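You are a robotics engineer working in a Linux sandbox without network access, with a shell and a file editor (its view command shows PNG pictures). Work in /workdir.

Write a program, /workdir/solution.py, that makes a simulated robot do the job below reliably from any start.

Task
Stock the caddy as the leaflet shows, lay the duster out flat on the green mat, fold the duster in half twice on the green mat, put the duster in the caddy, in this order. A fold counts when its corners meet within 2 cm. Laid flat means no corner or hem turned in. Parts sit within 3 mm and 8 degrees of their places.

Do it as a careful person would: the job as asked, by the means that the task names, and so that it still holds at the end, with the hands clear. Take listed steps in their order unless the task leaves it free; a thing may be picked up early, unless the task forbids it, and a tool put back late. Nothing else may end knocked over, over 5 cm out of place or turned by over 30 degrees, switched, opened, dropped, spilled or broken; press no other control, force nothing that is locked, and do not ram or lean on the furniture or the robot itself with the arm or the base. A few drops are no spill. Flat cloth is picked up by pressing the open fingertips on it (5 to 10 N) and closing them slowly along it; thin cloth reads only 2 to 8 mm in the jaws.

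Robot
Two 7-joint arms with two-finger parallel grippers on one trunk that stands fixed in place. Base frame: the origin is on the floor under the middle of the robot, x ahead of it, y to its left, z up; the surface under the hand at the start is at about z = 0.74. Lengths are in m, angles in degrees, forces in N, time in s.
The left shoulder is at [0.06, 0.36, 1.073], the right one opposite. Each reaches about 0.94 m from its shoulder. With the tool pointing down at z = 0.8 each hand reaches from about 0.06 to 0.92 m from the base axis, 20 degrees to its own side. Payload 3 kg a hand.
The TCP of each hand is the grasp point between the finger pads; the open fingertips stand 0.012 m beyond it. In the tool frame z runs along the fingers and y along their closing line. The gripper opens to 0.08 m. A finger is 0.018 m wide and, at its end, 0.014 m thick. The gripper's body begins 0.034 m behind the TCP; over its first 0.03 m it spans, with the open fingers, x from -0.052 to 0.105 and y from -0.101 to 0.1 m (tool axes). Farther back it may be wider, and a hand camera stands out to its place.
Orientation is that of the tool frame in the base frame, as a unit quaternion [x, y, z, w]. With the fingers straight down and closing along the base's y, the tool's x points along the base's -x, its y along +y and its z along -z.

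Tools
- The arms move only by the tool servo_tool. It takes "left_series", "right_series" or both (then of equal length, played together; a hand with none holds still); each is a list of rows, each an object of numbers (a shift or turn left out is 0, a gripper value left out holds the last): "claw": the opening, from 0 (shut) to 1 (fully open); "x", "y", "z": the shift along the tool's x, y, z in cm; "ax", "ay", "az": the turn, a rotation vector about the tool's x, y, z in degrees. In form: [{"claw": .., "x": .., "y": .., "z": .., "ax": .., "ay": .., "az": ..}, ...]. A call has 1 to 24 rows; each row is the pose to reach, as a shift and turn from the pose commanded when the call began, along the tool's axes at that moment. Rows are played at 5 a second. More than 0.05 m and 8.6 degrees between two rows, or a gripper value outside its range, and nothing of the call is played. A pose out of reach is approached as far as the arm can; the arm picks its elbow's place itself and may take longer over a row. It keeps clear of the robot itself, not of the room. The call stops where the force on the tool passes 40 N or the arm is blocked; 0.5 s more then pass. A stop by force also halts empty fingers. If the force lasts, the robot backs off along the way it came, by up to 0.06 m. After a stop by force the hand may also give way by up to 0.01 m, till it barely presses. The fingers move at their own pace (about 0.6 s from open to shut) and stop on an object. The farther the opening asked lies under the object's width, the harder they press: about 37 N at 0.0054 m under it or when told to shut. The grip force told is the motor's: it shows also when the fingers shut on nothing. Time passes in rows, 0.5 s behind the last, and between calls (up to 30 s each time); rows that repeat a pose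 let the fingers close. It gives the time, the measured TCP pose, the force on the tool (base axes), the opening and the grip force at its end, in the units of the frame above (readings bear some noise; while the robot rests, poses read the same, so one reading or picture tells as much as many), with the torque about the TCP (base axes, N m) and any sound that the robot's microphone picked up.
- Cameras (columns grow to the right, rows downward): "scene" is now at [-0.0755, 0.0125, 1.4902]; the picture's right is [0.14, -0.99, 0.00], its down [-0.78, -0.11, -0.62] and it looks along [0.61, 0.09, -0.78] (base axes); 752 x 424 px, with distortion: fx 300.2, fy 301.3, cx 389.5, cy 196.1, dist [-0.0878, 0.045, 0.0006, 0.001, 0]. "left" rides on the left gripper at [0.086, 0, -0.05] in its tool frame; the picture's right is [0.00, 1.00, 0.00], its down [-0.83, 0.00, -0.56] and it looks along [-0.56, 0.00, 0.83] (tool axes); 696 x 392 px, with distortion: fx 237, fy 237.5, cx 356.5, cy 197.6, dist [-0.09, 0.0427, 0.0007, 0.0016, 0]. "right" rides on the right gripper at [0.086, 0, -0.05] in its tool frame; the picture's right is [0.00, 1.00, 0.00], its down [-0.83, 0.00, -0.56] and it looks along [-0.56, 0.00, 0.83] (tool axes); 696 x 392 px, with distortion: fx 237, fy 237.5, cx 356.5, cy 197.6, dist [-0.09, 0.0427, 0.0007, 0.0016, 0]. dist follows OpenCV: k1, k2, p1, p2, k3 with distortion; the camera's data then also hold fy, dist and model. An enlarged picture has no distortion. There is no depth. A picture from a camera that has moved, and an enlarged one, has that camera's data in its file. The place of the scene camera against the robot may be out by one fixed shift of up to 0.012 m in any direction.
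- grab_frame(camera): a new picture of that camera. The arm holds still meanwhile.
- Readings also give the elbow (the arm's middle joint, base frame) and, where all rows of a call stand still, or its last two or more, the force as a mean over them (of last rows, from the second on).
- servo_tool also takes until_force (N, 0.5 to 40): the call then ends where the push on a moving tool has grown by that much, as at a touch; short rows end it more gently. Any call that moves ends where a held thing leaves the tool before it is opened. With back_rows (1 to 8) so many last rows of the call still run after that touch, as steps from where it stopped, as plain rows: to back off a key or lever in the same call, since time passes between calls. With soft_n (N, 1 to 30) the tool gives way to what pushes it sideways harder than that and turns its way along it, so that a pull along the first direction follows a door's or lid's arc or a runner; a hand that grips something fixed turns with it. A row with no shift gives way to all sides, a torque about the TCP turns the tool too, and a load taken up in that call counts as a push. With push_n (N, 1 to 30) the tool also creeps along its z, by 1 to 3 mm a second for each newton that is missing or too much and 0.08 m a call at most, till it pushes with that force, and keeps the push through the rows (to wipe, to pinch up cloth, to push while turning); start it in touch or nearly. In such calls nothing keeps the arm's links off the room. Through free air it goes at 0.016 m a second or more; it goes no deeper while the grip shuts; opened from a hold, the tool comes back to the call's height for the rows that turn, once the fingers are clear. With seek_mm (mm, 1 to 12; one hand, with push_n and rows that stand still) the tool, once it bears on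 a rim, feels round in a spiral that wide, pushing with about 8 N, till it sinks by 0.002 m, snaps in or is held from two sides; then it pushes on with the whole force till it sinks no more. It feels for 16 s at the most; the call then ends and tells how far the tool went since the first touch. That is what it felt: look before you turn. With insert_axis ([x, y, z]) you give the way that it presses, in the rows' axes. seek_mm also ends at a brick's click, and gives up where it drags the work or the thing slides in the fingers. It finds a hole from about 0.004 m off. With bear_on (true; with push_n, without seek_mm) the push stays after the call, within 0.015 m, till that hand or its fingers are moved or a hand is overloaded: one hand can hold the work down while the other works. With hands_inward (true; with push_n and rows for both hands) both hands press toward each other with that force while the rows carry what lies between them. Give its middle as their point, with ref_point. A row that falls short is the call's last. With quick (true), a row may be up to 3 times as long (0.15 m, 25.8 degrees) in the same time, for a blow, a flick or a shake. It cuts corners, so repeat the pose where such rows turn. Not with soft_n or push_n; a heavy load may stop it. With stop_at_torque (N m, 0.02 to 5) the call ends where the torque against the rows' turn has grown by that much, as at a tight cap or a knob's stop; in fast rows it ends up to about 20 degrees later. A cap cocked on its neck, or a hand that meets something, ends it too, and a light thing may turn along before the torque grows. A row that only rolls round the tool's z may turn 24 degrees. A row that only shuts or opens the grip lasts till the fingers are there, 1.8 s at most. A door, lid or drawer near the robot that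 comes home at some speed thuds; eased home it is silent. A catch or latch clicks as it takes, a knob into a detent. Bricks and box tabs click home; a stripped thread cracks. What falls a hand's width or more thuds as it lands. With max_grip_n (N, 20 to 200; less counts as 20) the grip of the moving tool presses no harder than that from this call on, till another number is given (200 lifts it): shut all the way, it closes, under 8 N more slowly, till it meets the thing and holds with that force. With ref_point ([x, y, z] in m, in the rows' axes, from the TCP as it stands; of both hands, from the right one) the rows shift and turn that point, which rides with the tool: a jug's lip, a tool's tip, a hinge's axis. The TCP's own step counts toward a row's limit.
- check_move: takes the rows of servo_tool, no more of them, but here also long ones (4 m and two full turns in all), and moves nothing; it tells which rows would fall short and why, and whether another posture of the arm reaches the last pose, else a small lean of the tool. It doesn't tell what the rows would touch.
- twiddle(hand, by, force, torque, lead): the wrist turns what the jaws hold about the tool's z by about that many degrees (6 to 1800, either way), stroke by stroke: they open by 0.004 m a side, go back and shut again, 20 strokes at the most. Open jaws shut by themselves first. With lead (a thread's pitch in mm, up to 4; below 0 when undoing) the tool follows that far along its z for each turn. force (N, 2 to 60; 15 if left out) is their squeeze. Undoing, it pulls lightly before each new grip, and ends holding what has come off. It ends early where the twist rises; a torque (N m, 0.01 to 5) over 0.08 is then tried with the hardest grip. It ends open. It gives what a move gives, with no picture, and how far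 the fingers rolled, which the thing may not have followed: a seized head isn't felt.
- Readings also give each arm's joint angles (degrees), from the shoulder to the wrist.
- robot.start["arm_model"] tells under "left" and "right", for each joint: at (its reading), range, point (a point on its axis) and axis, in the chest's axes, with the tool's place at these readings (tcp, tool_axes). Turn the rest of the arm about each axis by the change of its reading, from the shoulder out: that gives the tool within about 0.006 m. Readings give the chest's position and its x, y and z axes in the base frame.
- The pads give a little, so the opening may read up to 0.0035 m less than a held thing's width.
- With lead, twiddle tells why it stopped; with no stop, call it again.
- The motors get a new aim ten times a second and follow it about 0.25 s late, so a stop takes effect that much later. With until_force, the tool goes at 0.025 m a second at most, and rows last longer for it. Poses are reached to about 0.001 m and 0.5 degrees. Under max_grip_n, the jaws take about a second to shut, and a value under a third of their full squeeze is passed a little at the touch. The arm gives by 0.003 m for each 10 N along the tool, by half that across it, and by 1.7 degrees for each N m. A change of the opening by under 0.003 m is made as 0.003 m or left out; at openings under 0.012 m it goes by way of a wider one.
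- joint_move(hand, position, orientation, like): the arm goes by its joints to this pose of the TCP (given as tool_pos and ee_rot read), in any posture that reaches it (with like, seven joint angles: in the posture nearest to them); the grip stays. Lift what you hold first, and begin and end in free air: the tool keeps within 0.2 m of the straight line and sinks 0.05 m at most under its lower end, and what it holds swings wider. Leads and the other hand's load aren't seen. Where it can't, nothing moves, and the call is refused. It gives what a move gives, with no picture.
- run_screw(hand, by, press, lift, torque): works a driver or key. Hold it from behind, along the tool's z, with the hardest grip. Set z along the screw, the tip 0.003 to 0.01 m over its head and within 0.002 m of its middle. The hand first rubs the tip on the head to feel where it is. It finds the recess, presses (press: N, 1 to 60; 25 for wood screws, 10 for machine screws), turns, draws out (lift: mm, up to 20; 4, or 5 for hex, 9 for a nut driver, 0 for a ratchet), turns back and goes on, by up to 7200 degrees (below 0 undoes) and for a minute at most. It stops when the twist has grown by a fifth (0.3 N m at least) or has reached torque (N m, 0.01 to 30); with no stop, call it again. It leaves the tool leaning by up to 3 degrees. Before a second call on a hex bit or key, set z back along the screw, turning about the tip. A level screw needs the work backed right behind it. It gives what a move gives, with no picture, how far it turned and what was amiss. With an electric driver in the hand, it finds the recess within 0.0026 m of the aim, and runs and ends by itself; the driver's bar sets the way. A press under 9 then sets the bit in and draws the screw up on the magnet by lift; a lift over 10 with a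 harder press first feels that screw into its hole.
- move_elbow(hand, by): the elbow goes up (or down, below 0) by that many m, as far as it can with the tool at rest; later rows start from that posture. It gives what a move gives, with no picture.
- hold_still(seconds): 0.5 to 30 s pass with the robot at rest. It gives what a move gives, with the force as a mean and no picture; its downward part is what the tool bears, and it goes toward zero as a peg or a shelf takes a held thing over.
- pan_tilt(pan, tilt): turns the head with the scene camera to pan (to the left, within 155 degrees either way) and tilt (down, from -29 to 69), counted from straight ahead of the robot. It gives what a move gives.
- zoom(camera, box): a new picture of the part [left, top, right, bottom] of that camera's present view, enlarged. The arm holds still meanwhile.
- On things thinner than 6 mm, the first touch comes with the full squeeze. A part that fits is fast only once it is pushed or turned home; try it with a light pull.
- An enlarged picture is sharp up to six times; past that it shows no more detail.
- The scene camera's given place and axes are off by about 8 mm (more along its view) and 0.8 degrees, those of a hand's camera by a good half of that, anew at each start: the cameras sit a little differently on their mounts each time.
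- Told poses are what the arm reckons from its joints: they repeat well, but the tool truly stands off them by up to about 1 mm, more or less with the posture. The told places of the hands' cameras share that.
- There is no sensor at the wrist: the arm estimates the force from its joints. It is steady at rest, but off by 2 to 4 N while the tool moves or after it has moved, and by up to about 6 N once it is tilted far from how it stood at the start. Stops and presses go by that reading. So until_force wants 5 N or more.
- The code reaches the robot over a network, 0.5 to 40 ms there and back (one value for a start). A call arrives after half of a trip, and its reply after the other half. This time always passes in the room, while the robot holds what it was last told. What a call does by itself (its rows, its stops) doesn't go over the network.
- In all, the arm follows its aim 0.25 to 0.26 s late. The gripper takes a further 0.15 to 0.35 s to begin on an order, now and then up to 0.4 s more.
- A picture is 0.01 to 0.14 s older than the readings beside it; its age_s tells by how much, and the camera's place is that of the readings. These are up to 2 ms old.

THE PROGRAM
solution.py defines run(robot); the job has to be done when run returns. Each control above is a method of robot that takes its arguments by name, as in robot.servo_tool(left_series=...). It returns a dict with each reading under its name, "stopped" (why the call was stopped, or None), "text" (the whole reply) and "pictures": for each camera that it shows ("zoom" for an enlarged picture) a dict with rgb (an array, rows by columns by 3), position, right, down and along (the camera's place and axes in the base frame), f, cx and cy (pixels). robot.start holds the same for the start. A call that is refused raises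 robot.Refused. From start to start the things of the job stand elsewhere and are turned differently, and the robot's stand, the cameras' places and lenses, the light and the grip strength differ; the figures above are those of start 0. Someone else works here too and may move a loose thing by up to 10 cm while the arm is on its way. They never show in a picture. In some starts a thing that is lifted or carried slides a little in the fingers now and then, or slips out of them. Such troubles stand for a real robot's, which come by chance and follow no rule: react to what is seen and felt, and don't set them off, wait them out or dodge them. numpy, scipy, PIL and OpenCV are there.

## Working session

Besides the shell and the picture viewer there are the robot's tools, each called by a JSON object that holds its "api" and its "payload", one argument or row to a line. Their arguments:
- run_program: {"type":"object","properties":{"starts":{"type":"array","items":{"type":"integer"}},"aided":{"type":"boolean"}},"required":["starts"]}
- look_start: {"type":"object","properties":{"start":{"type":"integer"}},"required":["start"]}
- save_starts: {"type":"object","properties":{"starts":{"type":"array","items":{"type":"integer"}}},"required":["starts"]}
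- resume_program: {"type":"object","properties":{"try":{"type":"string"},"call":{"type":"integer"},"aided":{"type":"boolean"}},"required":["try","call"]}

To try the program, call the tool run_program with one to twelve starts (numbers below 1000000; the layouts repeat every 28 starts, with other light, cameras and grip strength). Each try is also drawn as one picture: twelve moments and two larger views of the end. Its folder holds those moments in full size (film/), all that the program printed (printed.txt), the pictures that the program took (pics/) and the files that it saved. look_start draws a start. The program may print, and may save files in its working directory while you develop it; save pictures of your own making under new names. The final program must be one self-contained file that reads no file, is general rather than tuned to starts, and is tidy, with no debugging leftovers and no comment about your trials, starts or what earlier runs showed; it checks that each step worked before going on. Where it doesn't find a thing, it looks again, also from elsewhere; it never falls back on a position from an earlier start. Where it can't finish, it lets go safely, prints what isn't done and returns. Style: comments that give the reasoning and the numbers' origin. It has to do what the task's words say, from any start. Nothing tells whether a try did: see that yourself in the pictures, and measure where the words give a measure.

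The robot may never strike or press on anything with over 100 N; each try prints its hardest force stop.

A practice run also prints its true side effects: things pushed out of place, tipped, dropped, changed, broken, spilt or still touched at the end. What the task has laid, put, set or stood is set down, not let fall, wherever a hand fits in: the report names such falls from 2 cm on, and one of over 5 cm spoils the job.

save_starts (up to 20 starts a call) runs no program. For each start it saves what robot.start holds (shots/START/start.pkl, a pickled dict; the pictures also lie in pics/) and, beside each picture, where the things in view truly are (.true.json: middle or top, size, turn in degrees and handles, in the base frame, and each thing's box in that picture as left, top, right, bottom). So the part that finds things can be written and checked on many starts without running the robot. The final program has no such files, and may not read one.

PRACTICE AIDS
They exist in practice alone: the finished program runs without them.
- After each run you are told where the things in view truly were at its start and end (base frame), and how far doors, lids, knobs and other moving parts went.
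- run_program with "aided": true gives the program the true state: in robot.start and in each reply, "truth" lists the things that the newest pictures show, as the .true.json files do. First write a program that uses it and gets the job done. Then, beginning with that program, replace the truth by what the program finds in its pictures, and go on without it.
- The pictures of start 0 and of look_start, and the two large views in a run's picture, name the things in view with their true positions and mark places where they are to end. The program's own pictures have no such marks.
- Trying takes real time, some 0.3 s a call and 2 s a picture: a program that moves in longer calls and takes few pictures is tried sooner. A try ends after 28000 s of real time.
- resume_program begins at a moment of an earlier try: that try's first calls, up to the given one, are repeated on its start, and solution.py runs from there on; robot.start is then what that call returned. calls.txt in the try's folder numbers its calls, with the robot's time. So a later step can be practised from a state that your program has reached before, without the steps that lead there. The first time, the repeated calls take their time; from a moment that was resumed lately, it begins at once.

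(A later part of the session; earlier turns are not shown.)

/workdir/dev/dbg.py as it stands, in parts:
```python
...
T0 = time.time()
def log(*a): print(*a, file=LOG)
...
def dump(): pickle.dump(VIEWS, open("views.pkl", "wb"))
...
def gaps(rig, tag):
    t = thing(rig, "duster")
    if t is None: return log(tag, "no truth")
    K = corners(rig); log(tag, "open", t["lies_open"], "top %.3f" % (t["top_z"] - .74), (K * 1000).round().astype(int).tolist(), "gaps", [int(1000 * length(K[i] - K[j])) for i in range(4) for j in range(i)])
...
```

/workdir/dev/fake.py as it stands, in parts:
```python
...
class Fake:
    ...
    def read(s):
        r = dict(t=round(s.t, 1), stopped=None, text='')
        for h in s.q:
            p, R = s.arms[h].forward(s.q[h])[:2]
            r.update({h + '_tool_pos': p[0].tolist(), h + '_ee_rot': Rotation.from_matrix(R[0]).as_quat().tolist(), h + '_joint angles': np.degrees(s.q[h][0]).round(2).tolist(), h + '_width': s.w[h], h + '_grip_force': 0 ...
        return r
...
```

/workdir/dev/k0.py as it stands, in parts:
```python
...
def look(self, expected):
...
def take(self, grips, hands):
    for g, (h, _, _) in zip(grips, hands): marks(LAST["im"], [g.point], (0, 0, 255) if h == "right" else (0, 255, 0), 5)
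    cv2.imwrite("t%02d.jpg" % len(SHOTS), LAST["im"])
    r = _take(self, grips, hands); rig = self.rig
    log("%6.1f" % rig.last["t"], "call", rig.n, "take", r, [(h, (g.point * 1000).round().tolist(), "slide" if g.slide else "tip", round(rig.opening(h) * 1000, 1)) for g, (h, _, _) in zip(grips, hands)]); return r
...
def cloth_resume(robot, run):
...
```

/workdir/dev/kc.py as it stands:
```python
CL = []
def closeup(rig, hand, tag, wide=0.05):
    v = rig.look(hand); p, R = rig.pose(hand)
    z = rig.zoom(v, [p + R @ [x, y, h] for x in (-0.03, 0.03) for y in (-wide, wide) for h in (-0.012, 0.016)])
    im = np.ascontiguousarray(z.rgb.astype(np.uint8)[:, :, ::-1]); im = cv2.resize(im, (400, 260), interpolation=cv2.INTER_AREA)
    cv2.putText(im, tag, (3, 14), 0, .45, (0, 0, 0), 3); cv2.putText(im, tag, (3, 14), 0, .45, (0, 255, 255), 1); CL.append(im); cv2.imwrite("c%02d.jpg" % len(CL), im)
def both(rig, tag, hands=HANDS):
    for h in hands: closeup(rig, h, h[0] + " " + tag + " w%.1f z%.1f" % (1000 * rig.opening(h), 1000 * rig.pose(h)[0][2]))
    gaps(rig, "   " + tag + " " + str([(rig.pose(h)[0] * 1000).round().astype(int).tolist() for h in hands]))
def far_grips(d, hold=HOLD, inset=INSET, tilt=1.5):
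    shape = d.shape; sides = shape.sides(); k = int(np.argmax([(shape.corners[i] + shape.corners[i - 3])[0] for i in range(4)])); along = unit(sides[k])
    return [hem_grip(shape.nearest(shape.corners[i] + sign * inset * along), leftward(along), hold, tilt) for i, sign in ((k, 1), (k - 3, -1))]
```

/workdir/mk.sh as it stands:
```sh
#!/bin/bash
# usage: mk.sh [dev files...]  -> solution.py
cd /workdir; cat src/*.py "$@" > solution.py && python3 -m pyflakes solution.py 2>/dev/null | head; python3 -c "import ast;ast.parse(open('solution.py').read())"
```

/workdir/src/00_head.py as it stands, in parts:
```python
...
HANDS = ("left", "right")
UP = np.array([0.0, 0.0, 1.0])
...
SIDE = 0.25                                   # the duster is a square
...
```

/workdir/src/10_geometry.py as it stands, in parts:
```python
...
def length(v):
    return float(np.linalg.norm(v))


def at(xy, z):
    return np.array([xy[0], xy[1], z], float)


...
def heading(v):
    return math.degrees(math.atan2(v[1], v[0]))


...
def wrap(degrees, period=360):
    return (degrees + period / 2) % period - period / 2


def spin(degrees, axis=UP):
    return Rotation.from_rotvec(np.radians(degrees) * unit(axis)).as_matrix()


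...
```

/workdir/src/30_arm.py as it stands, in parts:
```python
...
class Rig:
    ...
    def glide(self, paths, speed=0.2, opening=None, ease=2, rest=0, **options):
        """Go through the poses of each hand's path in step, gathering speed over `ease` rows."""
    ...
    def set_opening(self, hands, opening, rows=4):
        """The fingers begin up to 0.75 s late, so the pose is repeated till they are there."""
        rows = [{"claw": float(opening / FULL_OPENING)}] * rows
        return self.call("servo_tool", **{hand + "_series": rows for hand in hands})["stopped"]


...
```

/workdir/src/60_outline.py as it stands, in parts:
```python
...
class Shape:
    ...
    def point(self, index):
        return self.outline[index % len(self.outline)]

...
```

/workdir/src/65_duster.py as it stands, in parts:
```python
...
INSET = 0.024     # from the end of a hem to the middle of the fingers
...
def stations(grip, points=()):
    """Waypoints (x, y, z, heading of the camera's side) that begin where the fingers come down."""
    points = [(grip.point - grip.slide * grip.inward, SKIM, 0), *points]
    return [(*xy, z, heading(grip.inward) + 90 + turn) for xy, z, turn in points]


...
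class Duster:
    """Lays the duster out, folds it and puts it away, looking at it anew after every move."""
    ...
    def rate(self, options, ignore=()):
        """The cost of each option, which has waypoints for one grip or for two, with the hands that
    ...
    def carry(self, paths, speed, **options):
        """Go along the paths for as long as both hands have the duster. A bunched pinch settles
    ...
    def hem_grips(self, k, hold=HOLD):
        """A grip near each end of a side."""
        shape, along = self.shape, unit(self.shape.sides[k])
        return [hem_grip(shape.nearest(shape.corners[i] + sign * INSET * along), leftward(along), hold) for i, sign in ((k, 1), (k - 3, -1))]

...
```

View /workdir/view/m.png

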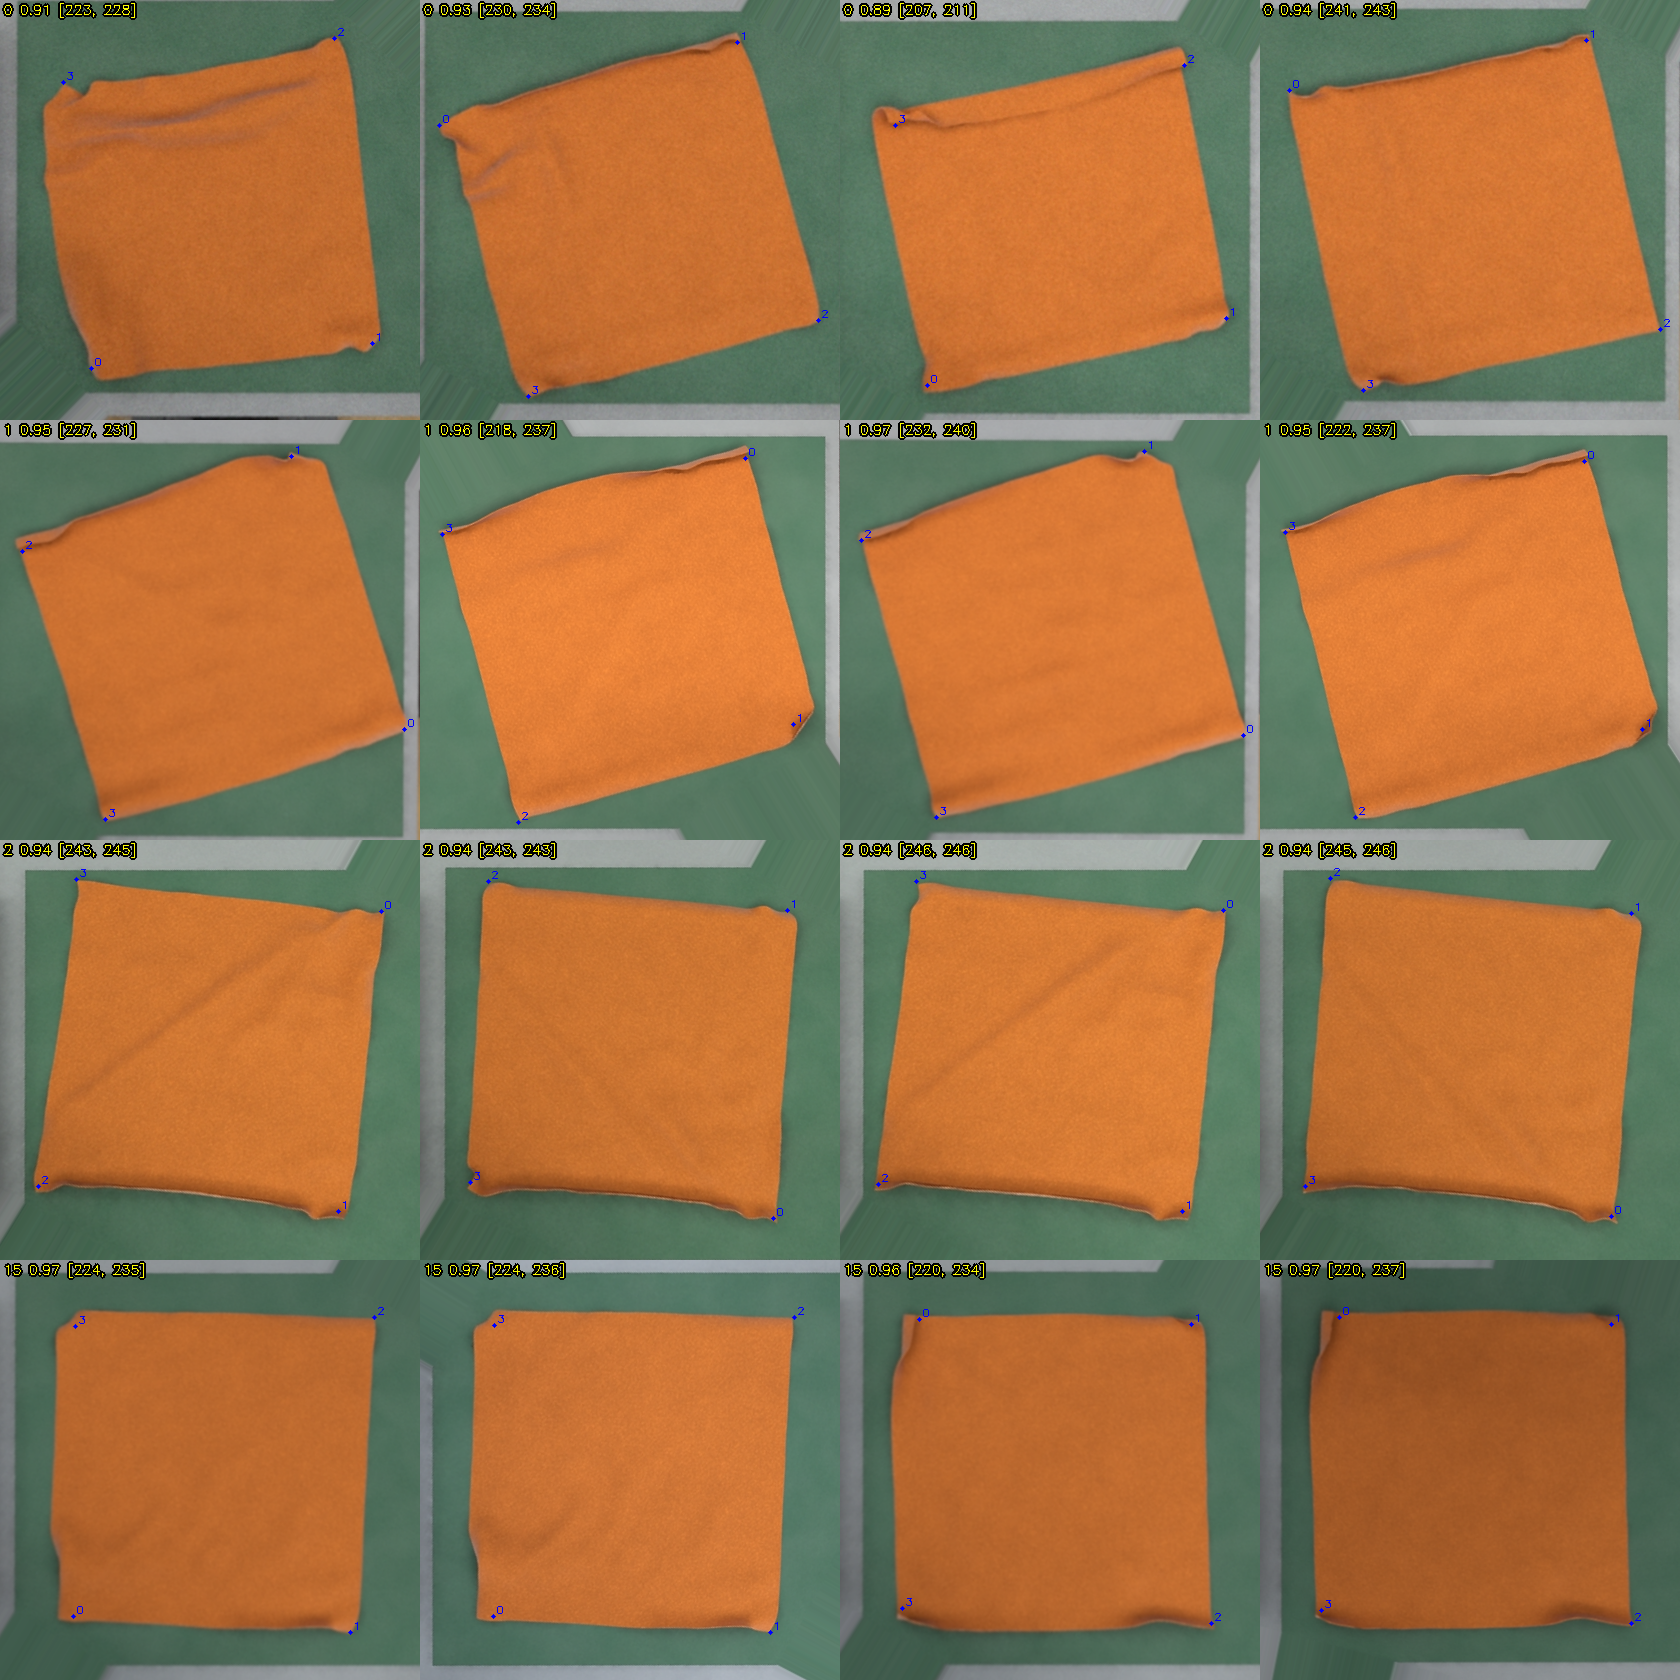

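```bash
cd /workdir && grep -h "LOOK\|truth" runs/047_start2/log.txt | cut -c1-130 | sed -n 7,14p; grep -h "LOOK\|truth" runs/047_start20/log.txt | cut -c1-130 | sed -n 5,12p; grep -h "LOOK\|truth" runs/047_start1/log.txt | cut -c1-130 | sed -n 5,10p; echo; for s in 7 9 11 14 20 23; do echo $s; grep -h "truth\|^FOLD\|^FLAT" runs/047_start$s/log.txt | tail -8 | cut -c9-140; done
```

```text
 250.0 call 102 LOOK area 0.980 mid [20. 10.] sides [236. 241. 258. 259.] short [7. 0. 3. 6.] real 454
        truth open 0.93 top 0.018 [[120, -128, 18], [-111, -85, 4], [-84, 155, 10], [162, 104, 3]] gaps [235, 349, 241, 236, 331, 
 321.9 call 125 LOOK area 1.008 mid [32. 12.] sides [249. 252. 253. 249.] short [1. 6. 4. 2.] real 567
        truth open 0.96 top 0.012 [[-96, -111, 10], [157, -104, 3], [161, 138, 4], [-88, 137, 11]] gaps [253, 357, 242, 248, 344, 
 385.8 call 147 LOOK area 0.985 mid [14. 17.] sides [243. 245. 243. 258.] short [4. 1. 1. 1.] real 655
        truth open 0.94 top 0.016 [[124, -121, 7], [-119, -86, 16], [-98, 157, 11], [151, 126, 7]] gaps [245, 356, 243, 248, 342, 
 460.0 call 170 LOOK area 0.986 mid [12. 17.] sides [241. 254. 243. 251.] short [0. 4. 3. 2.] real 765
        truth open 0.94 top 0.016 [[-126, -98, 11], [123, -109, 3], [147, 133, 3], [-96, 147, 16]] gaps [249, 356, 243, 246, 337, 
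 164.5 call 72 LOOK area 0.542 mid [65. 30.] sides [312. 215. 216. 281.] short [ 2. 59. 19. 43.] real 297
        truth open 0.52 top 0.029 [[33, -58, 3], [-46, 157, 19], [0, -73, 3], [240, -9, 7]] gaps [229, 36, 235, 212, 330, 248]
 245.7 call 101 LOOK area 1.019 mid [41. 26.] sides [253. 257. 244. 255.] short [2. 5. 0. 7.] real 437
        truth open 0.97 top 0.014 [[157, 161, 3], [169, -90, 12], [-79, -100, 11], [-95, 137, 3]] gaps [251, 351, 248, 253, 348, 2
 312.0 call 123 LOOK area 1.040 mid [34. 13.] sides [254. 257. 254. 255.] short [1. 3. 8. 0.] real 539
        truth open 0.98 top 0.011 [[-93, 140, 3], [-92, -113, 6], [161, -108, 3], [161, 137, 3]] gaps [253, 354, 253, 254, 355, 24
 392.9 call 151 LOOK area 1.042 mid [14. 17.] sides [255. 255. 258. 256.] short [2. 3. 1. 7.] real 631
        truth open 0.98 top 0.015 [[154, 132, 3], [128, -122, 3], [-118, -93, 14], [-95, 154, 12]] gaps [255, 353, 247, 250, 354, 
 188.1 call 81 LOOK area 0.545 mid [ 0. 21.] sides [252.  43. 335. 257.] short [ 3.  5. 16. 30.] real 335
        truth open 0.54 top 0.026 [[-95, 156, 3], [-67, -77, 3], [172, -22, 13], [-53, -58, 5]] gaps [234, 320, 244, 218, 23, 227]
 264.9 call 108 LOOK area 1.008 mid [  3. -20.] sides [235. 258. 258. 258.] short [ 1. 16.  4.  7.] real 476
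        truth open 0.96 top 0.017 [[-75, -177, 2], [128, -93, 3], [89, 129, 17], [-149, 65, 3]] gaps [220, 347, 226, 253, 319, 247
 346.4 call 137 LOOK area 0.992 mid [  1. -11.] sides [242. 255. 254. 253.] short [18.  2. 10.  6.] real 589
        truth open 0.95 top 0.017 [[140, -105, 17], [-71, -138, 13], [-151, 78, 3], [81, 136, 14]] gaps [213, 344, 230, 248, 313, 

7
truth open 0.96 top 0.012 [[-154, 107, 6], [94, 150, 3], [127, -93, 11], [-115, -139, 3]] gaps [251, 344, 245, 248, 356, 246]

truth open 0.49 top 0.023 [[76, 147, 21], [80, 156, 3], [126, -87, 9], [112, -98, 18]] gaps [20, 239, 247, 247, 256, 19]
9 [0.9873 0.1591]
truth open 0.26 top 0.031 [[135, -88, 7], [120, -99, 31], [127, -88, 6], [122, -101, 15]] gaps [30, 8, 28, 20, 16, 16]
6 [ 0.2018 -0.9794]
truth open 0.28 top 0.038 [[148, -70, 3], [141, -72, 38], [127, -88, 5], [126, -97, 13]] gaps [35, 27, 39, 36, 38, 12]
truth open 0.28 top 0.038 [[49, 237, 10], [38, 249, 38], [26, 241, 9], [23, 233, 14]] gaps [32, 23, 32, 26, 32, 9]
9
truth open 0.96 top 0.018 [[79, 143, 18], [137, -101, 16], [-104, -151, 3], [-158, 94, 3]] gaps [251, 346, 246, 242, 354, 250]

truth open 0.48 top 0.024 [[92, 141, 11], [129, -110, 9], [128, -101, 23], [66, 140, 18]] gaps [253, 245, 16, 26, 258, 249]
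9 [0.9732 0.2299]
truth open 0.25 top 0.025 [[150, -98, 21], [131, -106, 4], [134, -100, 17], [117, -100, 5]] gaps [26, 16, 14, 36, 15, 20]
2 [ 0.22   -0.9755]
truth open 0.26 top 0.022 [[151, -97, 12], [130, -107, 4], [141, -98, 11], [118, -100, 5]] gaps [24, 10, 15, 33, 13, 23]
truth open 0.25 top 0.028 [[59, 254, 17], [37, 246, 10], [54, 265, 15], [31, 258, 9]] gaps [24, 12, 25, 29, 13, 24]
11
truth open 0.96 top 0.015 [[-97, 154, 14], [-113, -94, 6], [139, -109, 3], [147, 134, 10]] gaps [248, 352, 252, 244, 346, 243]

truth open 0.47 top 0.023 [[-98, 155, 11], [-116, -96, 5], [-112, -93, 4], [-90, 133, 14]] gaps [251, 248, 5, 23, 230, 227]
2 [-0.9978  0.0658]
truth open 0.25 top 0.031 [[-130, -91, 25], [-116, -97, 3], [-109, -103, 3], [-120, -80, 8]] gaps [26, 32, 9, 22, 18, 25]
9 [-0.1042 -0.9946]
truth open 0.26 top 0.030 [[-134, -90, 9], [-117, -97, 3], [-106, -104, 3], [-121, -72, 3]] gaps [19, 31, 13, 23, 25, 35]
truth open 0.25 top 0.032 [[-82, 250, 19], [-66, 245, 10], [-64, 233, 7], [-70, 260, 11]] gaps [18, 26, 12, 17, 14, 26]
14
truth open 0.96 top 0.015 [[121, -108, 3], [-130, -107, 3], [-124, 143, 15], [124, 138, 3]] gaps [251, 350, 250, 246, 352, 248]

truth open 0.48 top 0.023 [[-121, -111, 19], [-131, -107, 3], [-126, 142, 14], [-120, 128, 23]] gaps [19, 253, 249, 239, 236, 17]
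4 [-1.      0.0012]
truth open 0.25 top 0.037 [[-119, -115, 16], [-131, -106, 3], [-116, -75, 30], [-125, -115, 5]] gaps [19, 42, 43, 12, 11, 48]
7 [ 0.0455 -0.999 ]
truth open 0.25 top 0.036 [[-111, -124, 8], [-131, -107, 3], [-113, -81, 26], [-116, -126, 7]] gaps [26, 46, 39, 5, 24, 48]
truth open 0.25 top 0.039 [[-66, 244, 12], [-82, 252, 7], [-68, 235, 7], [-73, 243, 8]] gaps [18, 10, 22, 8, 12, 9]
20
truth open 0.98 top 0.015 [[154, 132, 3], [128, -122, 3], [-118, -93, 14], [-95, 154, 12]] gaps [255, 353, 247, 250, 354, 248]

truth open 0.5 top 0.017 [[-94, 159, 15], [-117, -94, 17], [-123, -94, 12], [-99, 155, 11]] gaps [254, 254, 7, 7, 249, 250]
3 [-0.9951  0.0985]
truth open 0.26 top 0.027 [[-128, -95, 14], [-123, -95, 12], [-124, -93, 11], [-124, -81, 27]] gaps [5, 5, 2, 19, 20, 20]
6 [-0.0873 -0.9962]
truth open 0.26 top 0.017 [[-129, -95, 13], [-124, -96, 11], [-124, -93, 10], [-129, -83, 13]] gaps [5, 6, 3, 11, 14, 11]
truth open 0.26 top 0.023 [[-76, 231, 17], [-73, 231, 14], [-74, 232, 12], [-78, 246, 17]] gaps [4, 5, 2, 15, 16, 15]
23
truth open 0.99 top 0.015 [[-112, -105, 10], [143, -108, 3], [139, 146, 3], [-106, 144, 15]] gaps [255, 355, 254, 249, 354, 245]

truth open 0.51 top 0.018 [[-117, -103, 7], [-110, -105, 12], [-107, 136, 17], [-94, 150, 9]] gaps [8, 239, 241, 254, 255, 20]
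4 [-1.      0.0026]
truth open 0.25 top 0.036 [[-118, -102, 6], [-111, -109, 11], [-106, -118, 14], [-88, -113, 25]] gaps [11, 21, 10, 37, 27, 21]
1 [-0.083  -0.9965]
truth open 0.24 top 0.030 [[-118, -102, 5], [-111, -110, 9], [-111, -118, 9], [-93, -109, 20]] gaps [11, 17, 7, 29, 21, 22]
truth open 0.27 top 0.026 [[-80, 258, 7], [-76, 257, 12], [-79, 242, 12], [-60, 241, 24]] gaps [6, 16, 15, 31, 25, 22]
```

```bash
cd /workdir && python3 dev/zv.py 340 " -5:" 047_start7 047_start9 047_start11 047_start14 047_start20 047_start23
```

```text
(no output)
```

View /workdir/view/m.png

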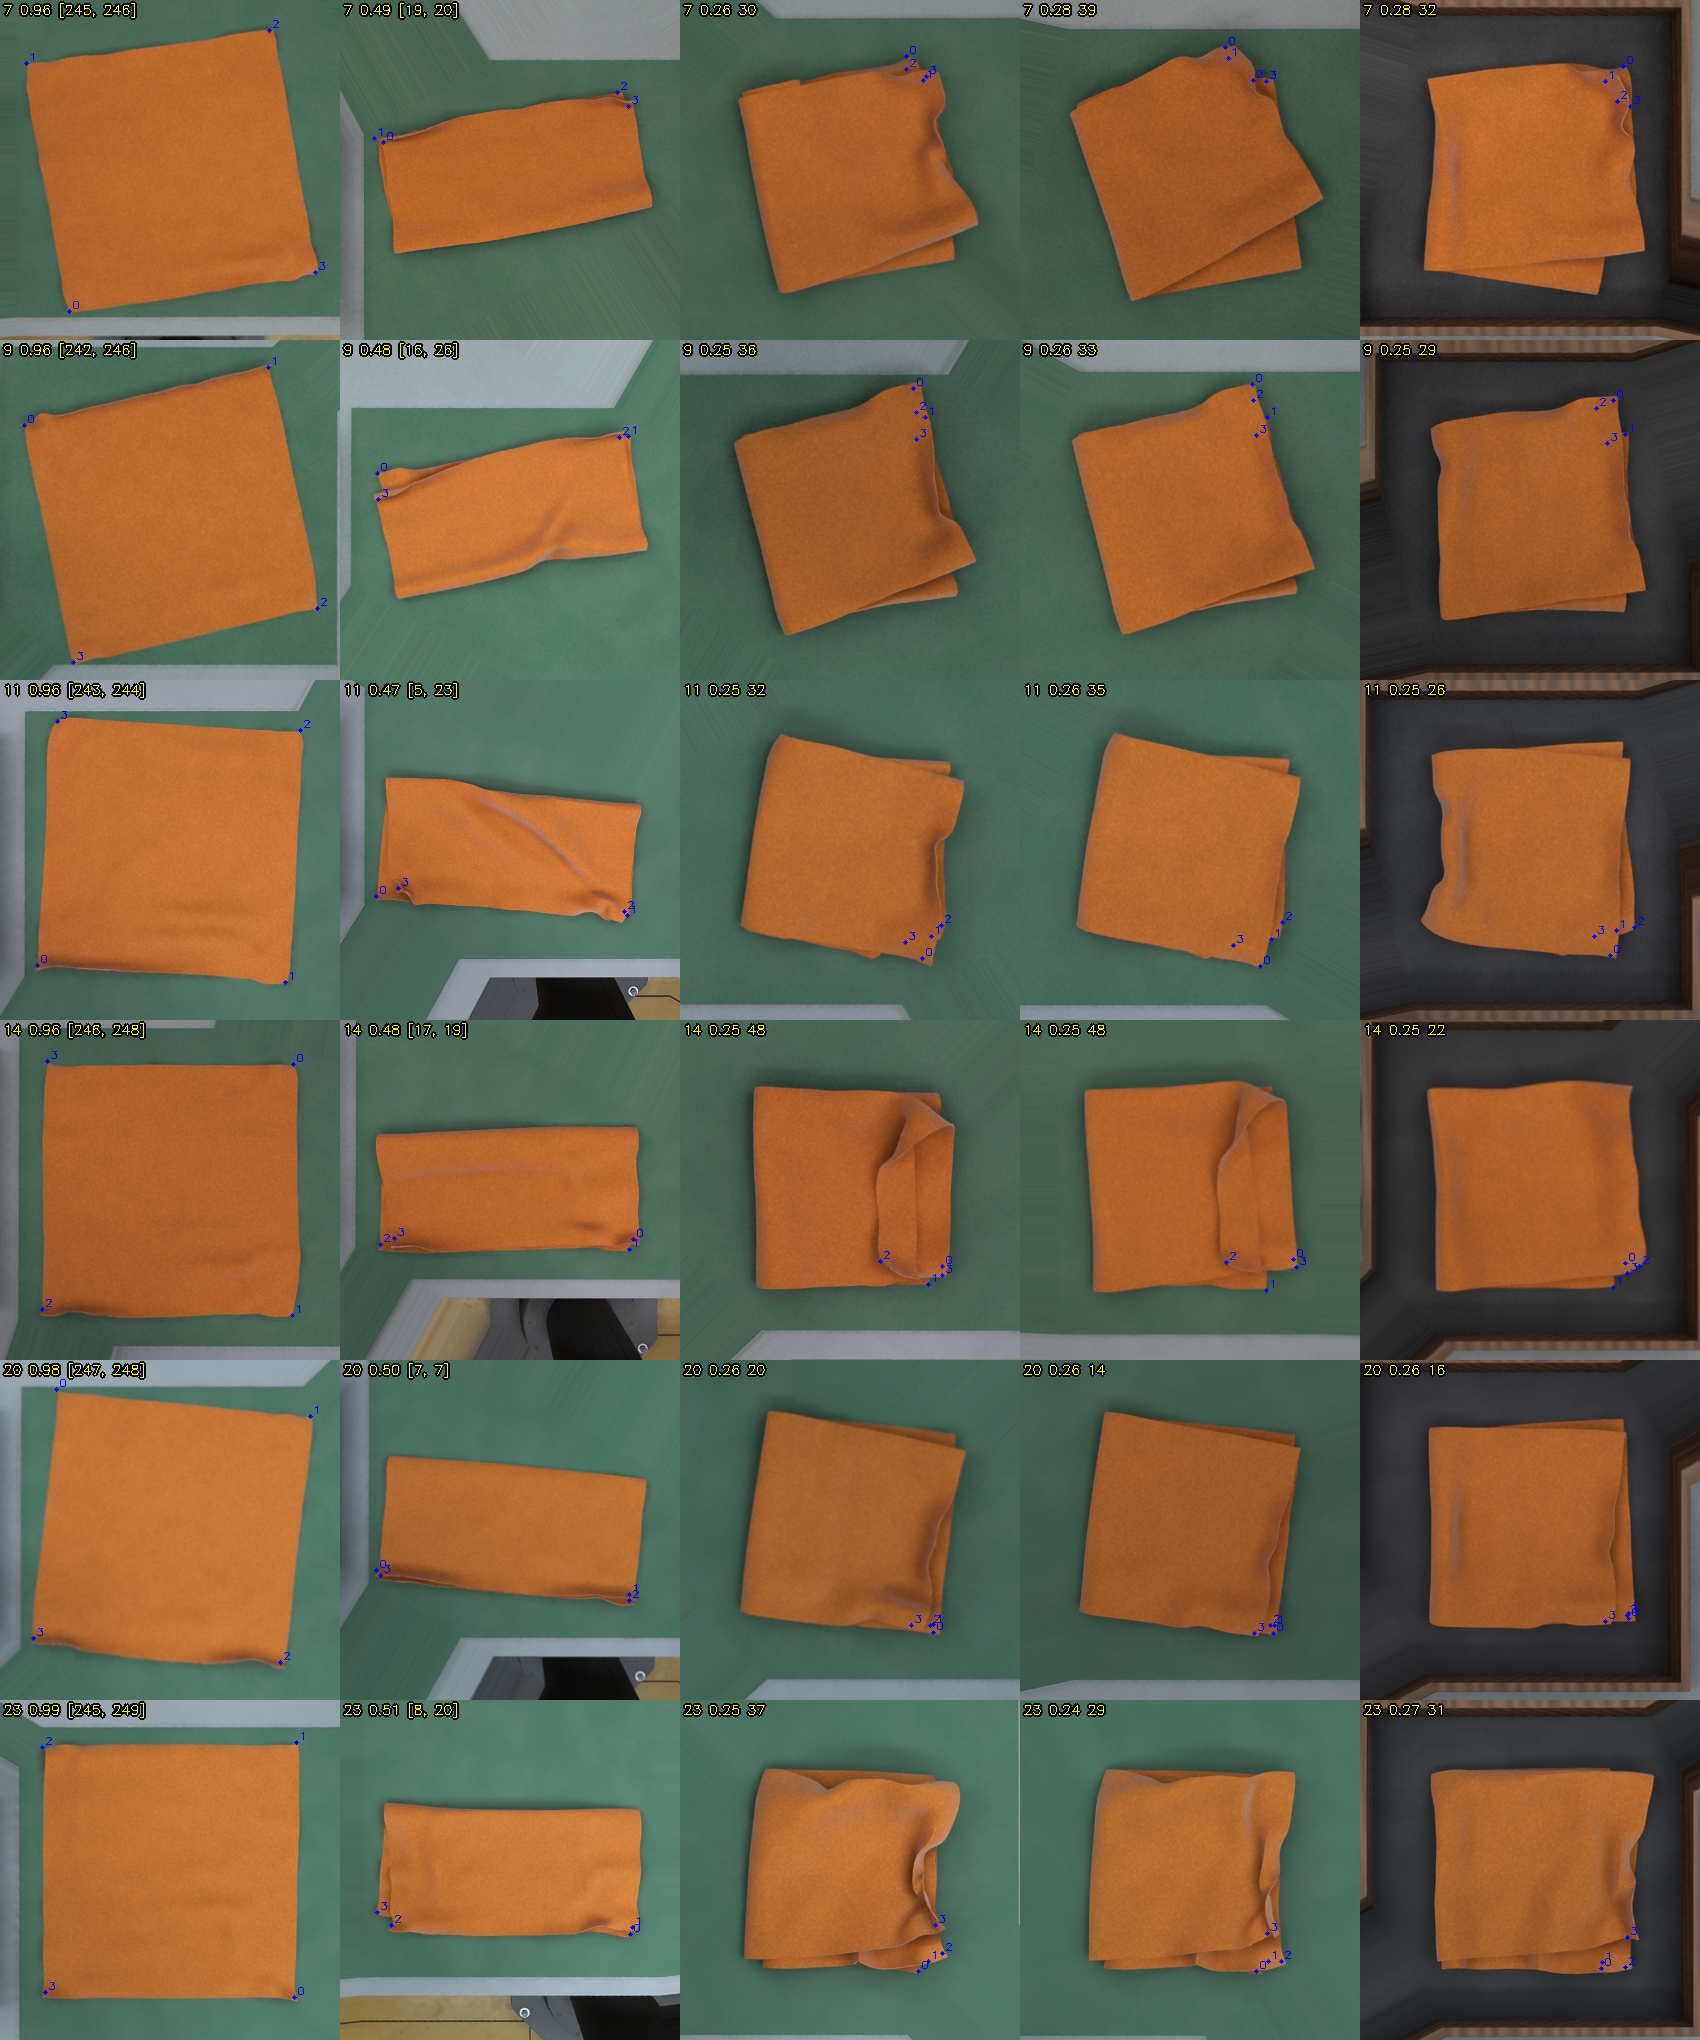

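```bash
cd /workdir && cat > dev/k10.py <<'E'
import os
def variant():
    for i in range(1000):
        try: os.mkdir("/workdir/ctr/%d" % i); return i
        except FileExistsError: pass
def far_k(d): return int(np.argmax(d.shape.middles[:, 0]))
def test_lay(d, zr=0.0185, hold=0.026, inset=0.024, opening=0.03, stroke=0.037, zs=0.0185, tilt=0, flat=0.045, slack=0.0, drag=0.05):
    """far hem -> laid towards -x, by hand-made rows"""
    global INSET
    rig = d.rig; INSET = inset; grips = d.hem_grips(far_k(d), hold); inward = grips[0].inward
    hang = SIDE - hold; end = -(SIDE / 2 - hold - 0.6 * (zr - 0.0185)) * np.array([1, 0]) + [0.015, 0.012]; span = length(grips[0].point - grips[1].point) + 0.004 - slack
    turn = wrap(180 - heading(inward)); sides_ = [np.sign(g.point[1] - d.shape.middle[1]) for g in grips]
    prof = [(hang + drag, 0.15), (hang + drag, 0.29), (hang + drag, hang + 0.03), (hang + drag - 0.04, hang), (flat, zr + 0.018), (flat * 0.45, zr), (0, zr)]
    if not flat: prof = prof[:4] + [(0, zr)]
    option = [stations(g, [(end + [b, s * span / 2], z, turn) for b, z in prof]) for g, s in zip(grips, sides_)]
    cost, picks = d.rate([option]); hands = picks[0]; log("cost", cost)
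    if not d.take(grips, hands): return d.look([0, 0])
    paths = {h: p for h, p, _ in hands}
    if tilt:
        for h, p in paths.items():
            for i in range(5, len(p)): p[i] = (p[i][0], spin(-tilt, [0, 1, 0]) @ p[i][1])
    d.carry({h: p[1:3] for h, p in paths.items()}, 0.15, ease=4, rest=4); d.carry({h: p[3:] for h, p in paths.items()}, 0.11, ease=3)
    closeup(rig, "left", "end", 0.07); gaps(rig, "        held"); rig.set_opening(HANDS, opening); closeup(rig, "left", "open", 0.07); gaps(rig, "        open")
    ends = {h: (at(p[-1][0] + [-stroke, 0, 0], zs), p[-1][1]) for h, p in paths.items()}
    rig.glide({h: [e, (e[0] + 0.03 * UP, e[1])] for h, e in ends.items()}, 0.06, ease=1); rig.glide({h: [(at(e[0], 0.12), paths[h][2][1])] for h, e in ends.items()}, 0.15)
    d.look([0, 0])
def run(robot):
    try:
        V = variant(); line = open("/workdir/dev/variants.txt").read().split("\n")[V]; log("VARIANT", V, line); print("variant", V)
        rig, s = cloth_resume(robot, line.split("|")[0]); d = Duster(rig, s); d.look([0, 0.0])
        exec(line.split("|")[1])
    except Unfinished as e: log("UNFINISHED", e); print(e)
    finally: dump(); log("real %.0f" % (time.time() - T0))
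E
cat > dev/variants.txt <<'E'
047_start20|test_lay(d, zr=0.04, flat=0, opening=0.06, stroke=0.05, zs=0.035); test_lay(d, zr=0.03, opening=0.05, stroke=0.045, zs=0.025)
047_start20|test_lay(d, zr=0.06, flat=0, opening=0.06, stroke=0.06, zs=0.045); test_lay(d, zr=0.045, flat=0, tilt=30, opening=0.04, stroke=0.04, zs=0.05)
047_start20|test_lay(d, zr=0.035, flat=0, hold=0.038, opening=0.06, stroke=0.06, zs=0.03); test_lay(d, zr=0.0185, hold=0.038, stroke=0.05)
E
rm -rf ctr/*; ./mk.sh dev/dbg.py dev/k0.py dev/kc.py dev/k10.py
```

```text
(no output)
```

{"api": "resume_program", "payload": {
  "try": "047_start20",
  "call": 123,
  "aided": true
}}

```text
start 20: the program ran to its end; ended at 419 s after 42 calls; force stops 0; side effects: none; picture: runs/048_start20/film.png
truly, at the start (base frame, m): graphite tube middle [0.635, 0.532, 0.767], turned 176.0 degrees; brass slide middle [0.371, 0.584, 0.77], turned 89.0 degrees; fret oil bottle middle [0.437, 0.58, 0.777], turned -27.0 degrees; string wax stick middle [0.308, 0.571, 0.774], turned 111.0 degrees; guitar polish bottle middle [0.531, 0.57, 0.785], turned 85.0 degrees; soundhole humidifier middle [0.644, 0.583, 0.777], turned 3.0 degrees; duster middle [0.72, 0.078, 0.755], its own corners [[0.651, 0.129, 0.744], [0.623, 0.054, 0.747], [0.816, 0.08, 0.742], [0.71, 0.166, 0.743]], 33% lying open; green mat top [0.437, 0.117, 0.742], turned 90.0 degrees; caddy top [0.422, 0.423, 0.746], turned 90.0 degrees; caddy middle [0.447, 0.423, 0.755], turned -90.0 degrees; pole piece middle [0.547, 0.744, 0.76], turned -90.0 degrees; pickup cover middle [0.417, 0.768, 0.751], turned -90.0 degrees; burnt valve middle [0.585, -0.222, 0.829], turned -90.0 degrees; pole piece middle [0.597, 0.744,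 0.76], turned -90.0 degrees; pole piece middle [0.547, 0.777, 0.76], turned -90.0 degrees; thumb nut middle [0.585, -0.26, 0.886], turned -90.0 degrees
truly, at the end (base frame, m): graphite tube middle [0.635, 0.532, 0.767], turned 176.0 degrees; brass slide middle [0.371, 0.584, 0.77], turned 89.0 degrees; fret oil bottle middle [0.437, 0.58, 0.777], turned -27.0 degrees; string wax stick middle [0.308, 0.571, 0.774], turned 111.0 degrees; guitar polish bottle middle [0.531, 0.57, 0.785], turned 85.0 degrees; soundhole humidifier middle [0.644, 0.583, 0.777], turned 3.0 degrees; duster middle [0.473, 0.033, 0.749], its own corners [[0.517, 0.012, 0.743], [0.309, -0.015, 0.743], [0.486, -0.063, 0.744], [0.618, 0.11, 0.741]], 53% lying open; green mat top [0.437, 0.117, 0.742], turned 90.0 degrees; caddy top [0.422, 0.423, 0.746], turned 90.0 degrees; pickup cover middle [0.417, 0.768, 0.751], turned -90.0 degrees; pole piece middle [0.547, 0.843, 0.76], turned -90.0 degrees; black coil middle [0.389, 1.068, 0.746], turned -90.0 degrees; pole piece middle [0.547, 0.81, 0.76], turned -90.0 degrees; cream coil middle [0.445, 1.068, 0.746], turned -90.0 degrees; bar magnet middle [0.524, 1.036, 0.758], turned -90.0 degrees; maple spacer middle [0.579, 0.918, 0.758], turned -90.0 degrees
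variant 0
```

{"api": "resume_program", "payload": {
  "try": "047_start20",
  "call": 123,
  "aided": true
}}

```text
start 20: the program ran to its end; ended at 448 s after 57 calls; force stops 0; side effects: none; picture: runs/049_start20/film.png
truly, at the start (base frame, m): graphite tube middle [0.635, 0.532, 0.767], turned 176.0 degrees; brass slide middle [0.371, 0.584, 0.77], turned 89.0 degrees; fret oil bottle middle [0.437, 0.58, 0.777], turned -27.0 degrees; string wax stick middle [0.308, 0.571, 0.774], turned 111.0 degrees; guitar polish bottle middle [0.531, 0.57, 0.785], turned 85.0 degrees; soundhole humidifier middle [0.644, 0.583, 0.777], turned 3.0 degrees; duster middle [0.72, 0.078, 0.755], its own corners [[0.651, 0.129, 0.744], [0.623, 0.054, 0.747], [0.816, 0.08, 0.742], [0.71, 0.166, 0.743]], 33% lying open; green mat top [0.437, 0.117, 0.742], turned 90.0 degrees; caddy top [0.422, 0.423, 0.746], turned 90.0 degrees; caddy middle [0.447, 0.423, 0.755], turned -90.0 degrees; pole piece middle [0.547, 0.744, 0.76], turned -90.0 degrees; pickup cover middle [0.417, 0.768, 0.751], turned -90.0 degrees; burnt valve middle [0.585, -0.222, 0.829], turned -90.0 degrees; pole piece middle [0.597, 0.744, 0.76], turned -90.0 degrees; pole piece middle [0.547, 0.777, 0.76], turned -90.0 degrees; thumb nut middle [0.585, -0.26, 0.886], turned -90.0 degrees
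truly, at the end (base frame, m): graphite tube middle [0.635, 0.532, 0.767], turned 176.0 degrees; brass slide middle [0.371, 0.584, 0.77], turned 89.0 degrees; fret oil bottle middle [0.437, 0.58, 0.777], turned -27.0 degrees; string wax stick middle [0.308, 0.571, 0.774], turned 111.0 degrees; guitar polish bottle middle [0.531, 0.57, 0.785], turned 85.0 degrees; soundhole humidifier middle [0.644, 0.583, 0.777], turned 3.0 degrees; duster middle [0.47, 0.111, 0.749], its own corners [[0.378, 0.193, 0.744], [0.36, 0.051, 0.761], [0.569, -0.004, 0.743], [0.577, 0.24, 0.743]], 69% lying open; green mat top [0.437, 0.117, 0.742], turned 90.0 degrees; caddy top [0.422, 0.423, 0.746], turned 90.0 degrees; pickup cover middle [0.417, 0.768, 0.751], turned -90.0 degrees; maple spacer middle [0.579, 0.918, 0.758], turned -90.0 degrees; pickup parts board middle [0.567, 0.918, 0.747], turned -90.0 degrees; maple spacer middle [0.613, 0.918, 0.758], turned -90.0 degrees; base plate middle [0.589, 1.036, 0.762], turned -90.0 degrees; caddy middle [0.447, 0.423, 0.755], turned -90.0 degrees
variant 1
```

{"api": "resume_program", "payload": {
  "try": "047_start20",
  "call": 123,
  "aided": true
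}}

```text
start 20: the program ran to its end; ended at 445 s after 54 calls; force stops 0; side effects: none; picture: runs/050_start20/film.png
truly, at the start (base frame, m): graphite tube middle [0.635, 0.532, 0.767], turned 176.0 degrees; brass slide middle [0.371, 0.584, 0.77], turned 89.0 degrees; fret oil bottle middle [0.437, 0.58, 0.777], turned -27.0 degrees; string wax stick middle [0.308, 0.571, 0.774], turned 111.0 degrees; guitar polish bottle middle [0.531, 0.57, 0.785], turned 85.0 degrees; soundhole humidifier middle [0.644, 0.583, 0.777], turned 3.0 degrees; duster middle [0.72, 0.078, 0.755], its own corners [[0.651, 0.129, 0.744], [0.623, 0.054, 0.747], [0.816, 0.08, 0.742], [0.71, 0.166, 0.743]], 33% lying open; green mat top [0.437, 0.117, 0.742], turned 90.0 degrees; caddy top [0.422, 0.423, 0.746], turned 90.0 degrees; caddy middle [0.447, 0.423, 0.755], turned -90.0 degrees; pole piece middle [0.547, 0.744, 0.76], turned -90.0 degrees; pickup cover middle [0.417, 0.768, 0.751], turned -90.0 degrees; burnt valve middle [0.585, -0.222, 0.829], turned -90.0 degrees; pole piece middle [0.597, 0.744, 0.76], turned -90.0 degrees; pole piece middle [0.547, 0.777, 0.76], turned -90.0 degrees; thumb nut middle [0.585, -0.26, 0.886], turned -90.0 degrees
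truly, at the end (base frame, m): graphite tube middle [0.635, 0.532, 0.767], turned 176.0 degrees; brass slide middle [0.371, 0.584, 0.77], turned 89.0 degrees; fret oil bottle middle [0.437, 0.58, 0.777], turned -27.0 degrees; guitar polish bottle middle [0.531, 0.57, 0.785], turned 85.0 degrees; soundhole humidifier middle [0.644, 0.583, 0.777], turned 3.0 degrees; duster middle [0.457, 0.126, 0.744], its own corners [[0.335, 0.252, 0.754], [0.333, 0.0, 0.752], [0.582, 0.001, 0.743], [0.58, 0.255, 0.751]], 99% lying open; green mat top [0.437, 0.117, 0.742], turned 90.0 degrees; caddy top [0.422, 0.423, 0.746], turned 90.0 degrees; pickup cover middle [0.417, 0.768, 0.751], turned -90.0 degrees; pole piece middle [0.547, 0.843, 0.76], turned -90.0 degrees; black coil middle [0.389, 1.068, 0.746], turned -90.0 degrees; pole piece middle [0.547, 0.81, 0.76], turned -90.0 degrees; cream coil middle [0.445, 1.068, 0.746], turned -90.0 degrees; bar magnet middle [0.524, 1.036, 0.758], turned -90.0 degrees; maple spacer middle [0.579, 0.918, 0.758], turned -90.0 degrees; pole piece middle [0.547, 0.777, 0.76], turned -90.0 degrees
variant 2
```

```bash
cd /workdir && for r in 048 049 050; do echo == $r; grep -hv "plan\|take\|let go" runs/${r}_start20/log.txt | sed 's/gaps.*//' | cut -c1-170; done; python3 dev/zv.py 400 0: 048_start20 049_start20 050_start20
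```

```text
== 048
VARIANT 0 047_start20|test_lay(d, zr=0.04, flat=0, opening=0.06, stroke=0.05, zs=0.035); test_lay(d, zr=0.03, opening=0.05, stroke=0.045, zs=0.025)
 331.2 call 4 LOOK area 0.600 mid [ 39. -90.] sides [162. 194. 374. 184.] short [43.  9. 15. 45.] real 477
        truth open 0.59 top 0.031 [[82, -105, 3], [-132, -129, 3], [74, -182, 3], [177, 22, 1]] 
cost [8.5359]
        pinch right True w 1.6 z 15.4 F [ 1. -0.  3.] open 34
   call 13 servo_tool | stopped in row 4 (left hand): the force on the tool changed by as much as was asked; the commanded pose now lies on the row's line, as far along a
        pinch left False w 0.0 z 21.2 F [-0. -2.  2.] open 34
 372.3 call 23 LOOK area 0.571 mid [ 35. -90.] sides [272. 258. 406.  13.] short [40.  4. 50. 30.] real 534
        truth open 0.56 top 0.030 [[81, -105, 3], [-131, -129, 3], [63, -181, 4], [176, 11, 1]] 
cost [8.1116]
        pinch right True w 2.2 z 15.5 F [ 0. -1.  4.] open 34
        pinch left False w 0.0 z 15.0 F [-0. -0.  1.] open 34
 419.0 call 42 LOOK area 0.548 mid [ 31. -90.] sides [207. 193. 349. 138.] short [50. 22. 40. 27.] real 602
        truth open 0.53 top 0.030 [[80, -105, 3], [-128, -132, 3], [49, -180, 4], [181, -7, 1]] 
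real 602
== 049
VARIANT 1 047_start20|test_lay(d, zr=0.06, flat=0, opening=0.06, stroke=0.06, zs=0.045); test_lay(d, zr=0.045, flat=0, tilt=30, opening=0.04, stroke=0.04, zs=0.05)
 331.1 call 4 LOOK area 0.600 mid [ 40. -90.] sides [162. 195. 374. 181.] short [42.  9. 16. 45.] real 13
        truth open 0.59 top 0.031 [[82, -105, 3], [-132, -129, 3], [74, -182, 3], [177, 22, 1]] 
cost [8.6298]
        pinch right True w 1.4 z 15.6 F [ 0. -1.  1.] open 34
        pinch left True w 1.3 z 15.9 F [-1.  0.  7.] open 34
        held open 0.63 top 0.062 [[146, 111, 7], [188, -9, 26], [-1, -111, 13], [-52, 68, 33]] 
        open open 0.63 top 0.037 [[146, 111, 7], [187, -11, 27], [-2, -109, 14], [-33, 84, 4]] 
 387.1 call 30 LOOK area 0.660 mid [40. 10.] sides [245. 162. 219. 211.] short [38.  2. 17. 17.] real 108
        truth open 0.63 top 0.037 [[146, 111, 7], [187, -11, 27], [-2, -109, 14], [-33, 84, 4]] 
cost [10.8997]
   call 33 joint_move | refused: it found no way there; nothing moved []
        pinch right True w 2.9 z 17.5 F [-2. -0.  6.] open 34
        pinch left True w 1.6 z 15.7 F [ 0. -1.  5.] open 34
        held open 0.67 top 0.046 [[-50, 71, 32], [-60, -63, 33], [132, -121, 3], [140, 123, 3]] 
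        open open 0.68 top 0.038 [[-58, 77, 4], [-61, -70, 30], [132, -121, 3], [140, 123, 3]] 
 448.3 call 57 LOOK area 0.711 mid [50. -0.] sides [232. 259. 229. 150.] short [ 0. 21. 22.  0.] real 240
        truth open 0.69 top 0.039 [[-59, 76, 4], [-77, -66, 21], [132, -121, 3], [140, 123, 3]] 
real 240
== 050
VARIANT 2 047_start20|test_lay(d, zr=0.035, flat=0, hold=0.038, opening=0.06, stroke=0.06, zs=0.03); test_lay(d, zr=0.0185, hold=0.038, stroke=0.05)
 331.1 call 4 LOOK area 0.599 mid [ 39. -90.] sides [163. 194. 373. 183.] short [43.  9. 15. 45.] real 7
        truth open 0.59 top 0.031 [[82, -105, 3], [-132, -129, 3], [74, -182, 3], [177, 22, 1]] 
cost [8.5029]
        pinch right True w 2.0 z 15.2 F [1. 1. 3.] open 46
        pinch left True w 2.2 z 15.7 F [ 1. -1.  5.] open 46
        held open 0.83 top 0.041 [[134, 129, 6], [175, -121, 6], [-31, -130, 4], [-62, 78, 39]] 
        open open 0.92 top 0.032 [[134, 129, 6], [175, -121, 6], [-58, -142, 14], [-89, 78, 32]] 
 383.0 call 28 LOOK area 0.978 mid [ 36. -14.] sides [248. 256. 254. 233.] short [4. 4. 5. 8.] real 78
        truth open 0.93 top 0.017 [[134, 129, 6], [175, -121, 6], [-58, -142, 14], [-103, 86, 8]] 
cost [4.0662]
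        pinch right True w 2.2 z 15.5 F [ 0. -0.  4.] open 46
        pinch left True w 2.2 z 15.6 F [ 1. -1.  6.] open 46
        held open 0.88 top 0.030 [[-72, 134, 16], [-64, -111, 20], [145, -116, 3], [143, 137, 11]] 
        open open 0.95 top 0.035 [[-69, 126, 31], [-75, -107, 35], [145, -116, 3], [143, 138, 11]] 
 445.3 call 54 LOOK area 1.032 mid [21.  8.] sides [253. 256. 254. 255.] short [1. 6. 1. 4.] real 193
        truth open 0.99 top 0.015 [[-102, 135, 14], [-104, -117, 12], [145, -116, 3], [143, 138, 11]] 
real 193
```

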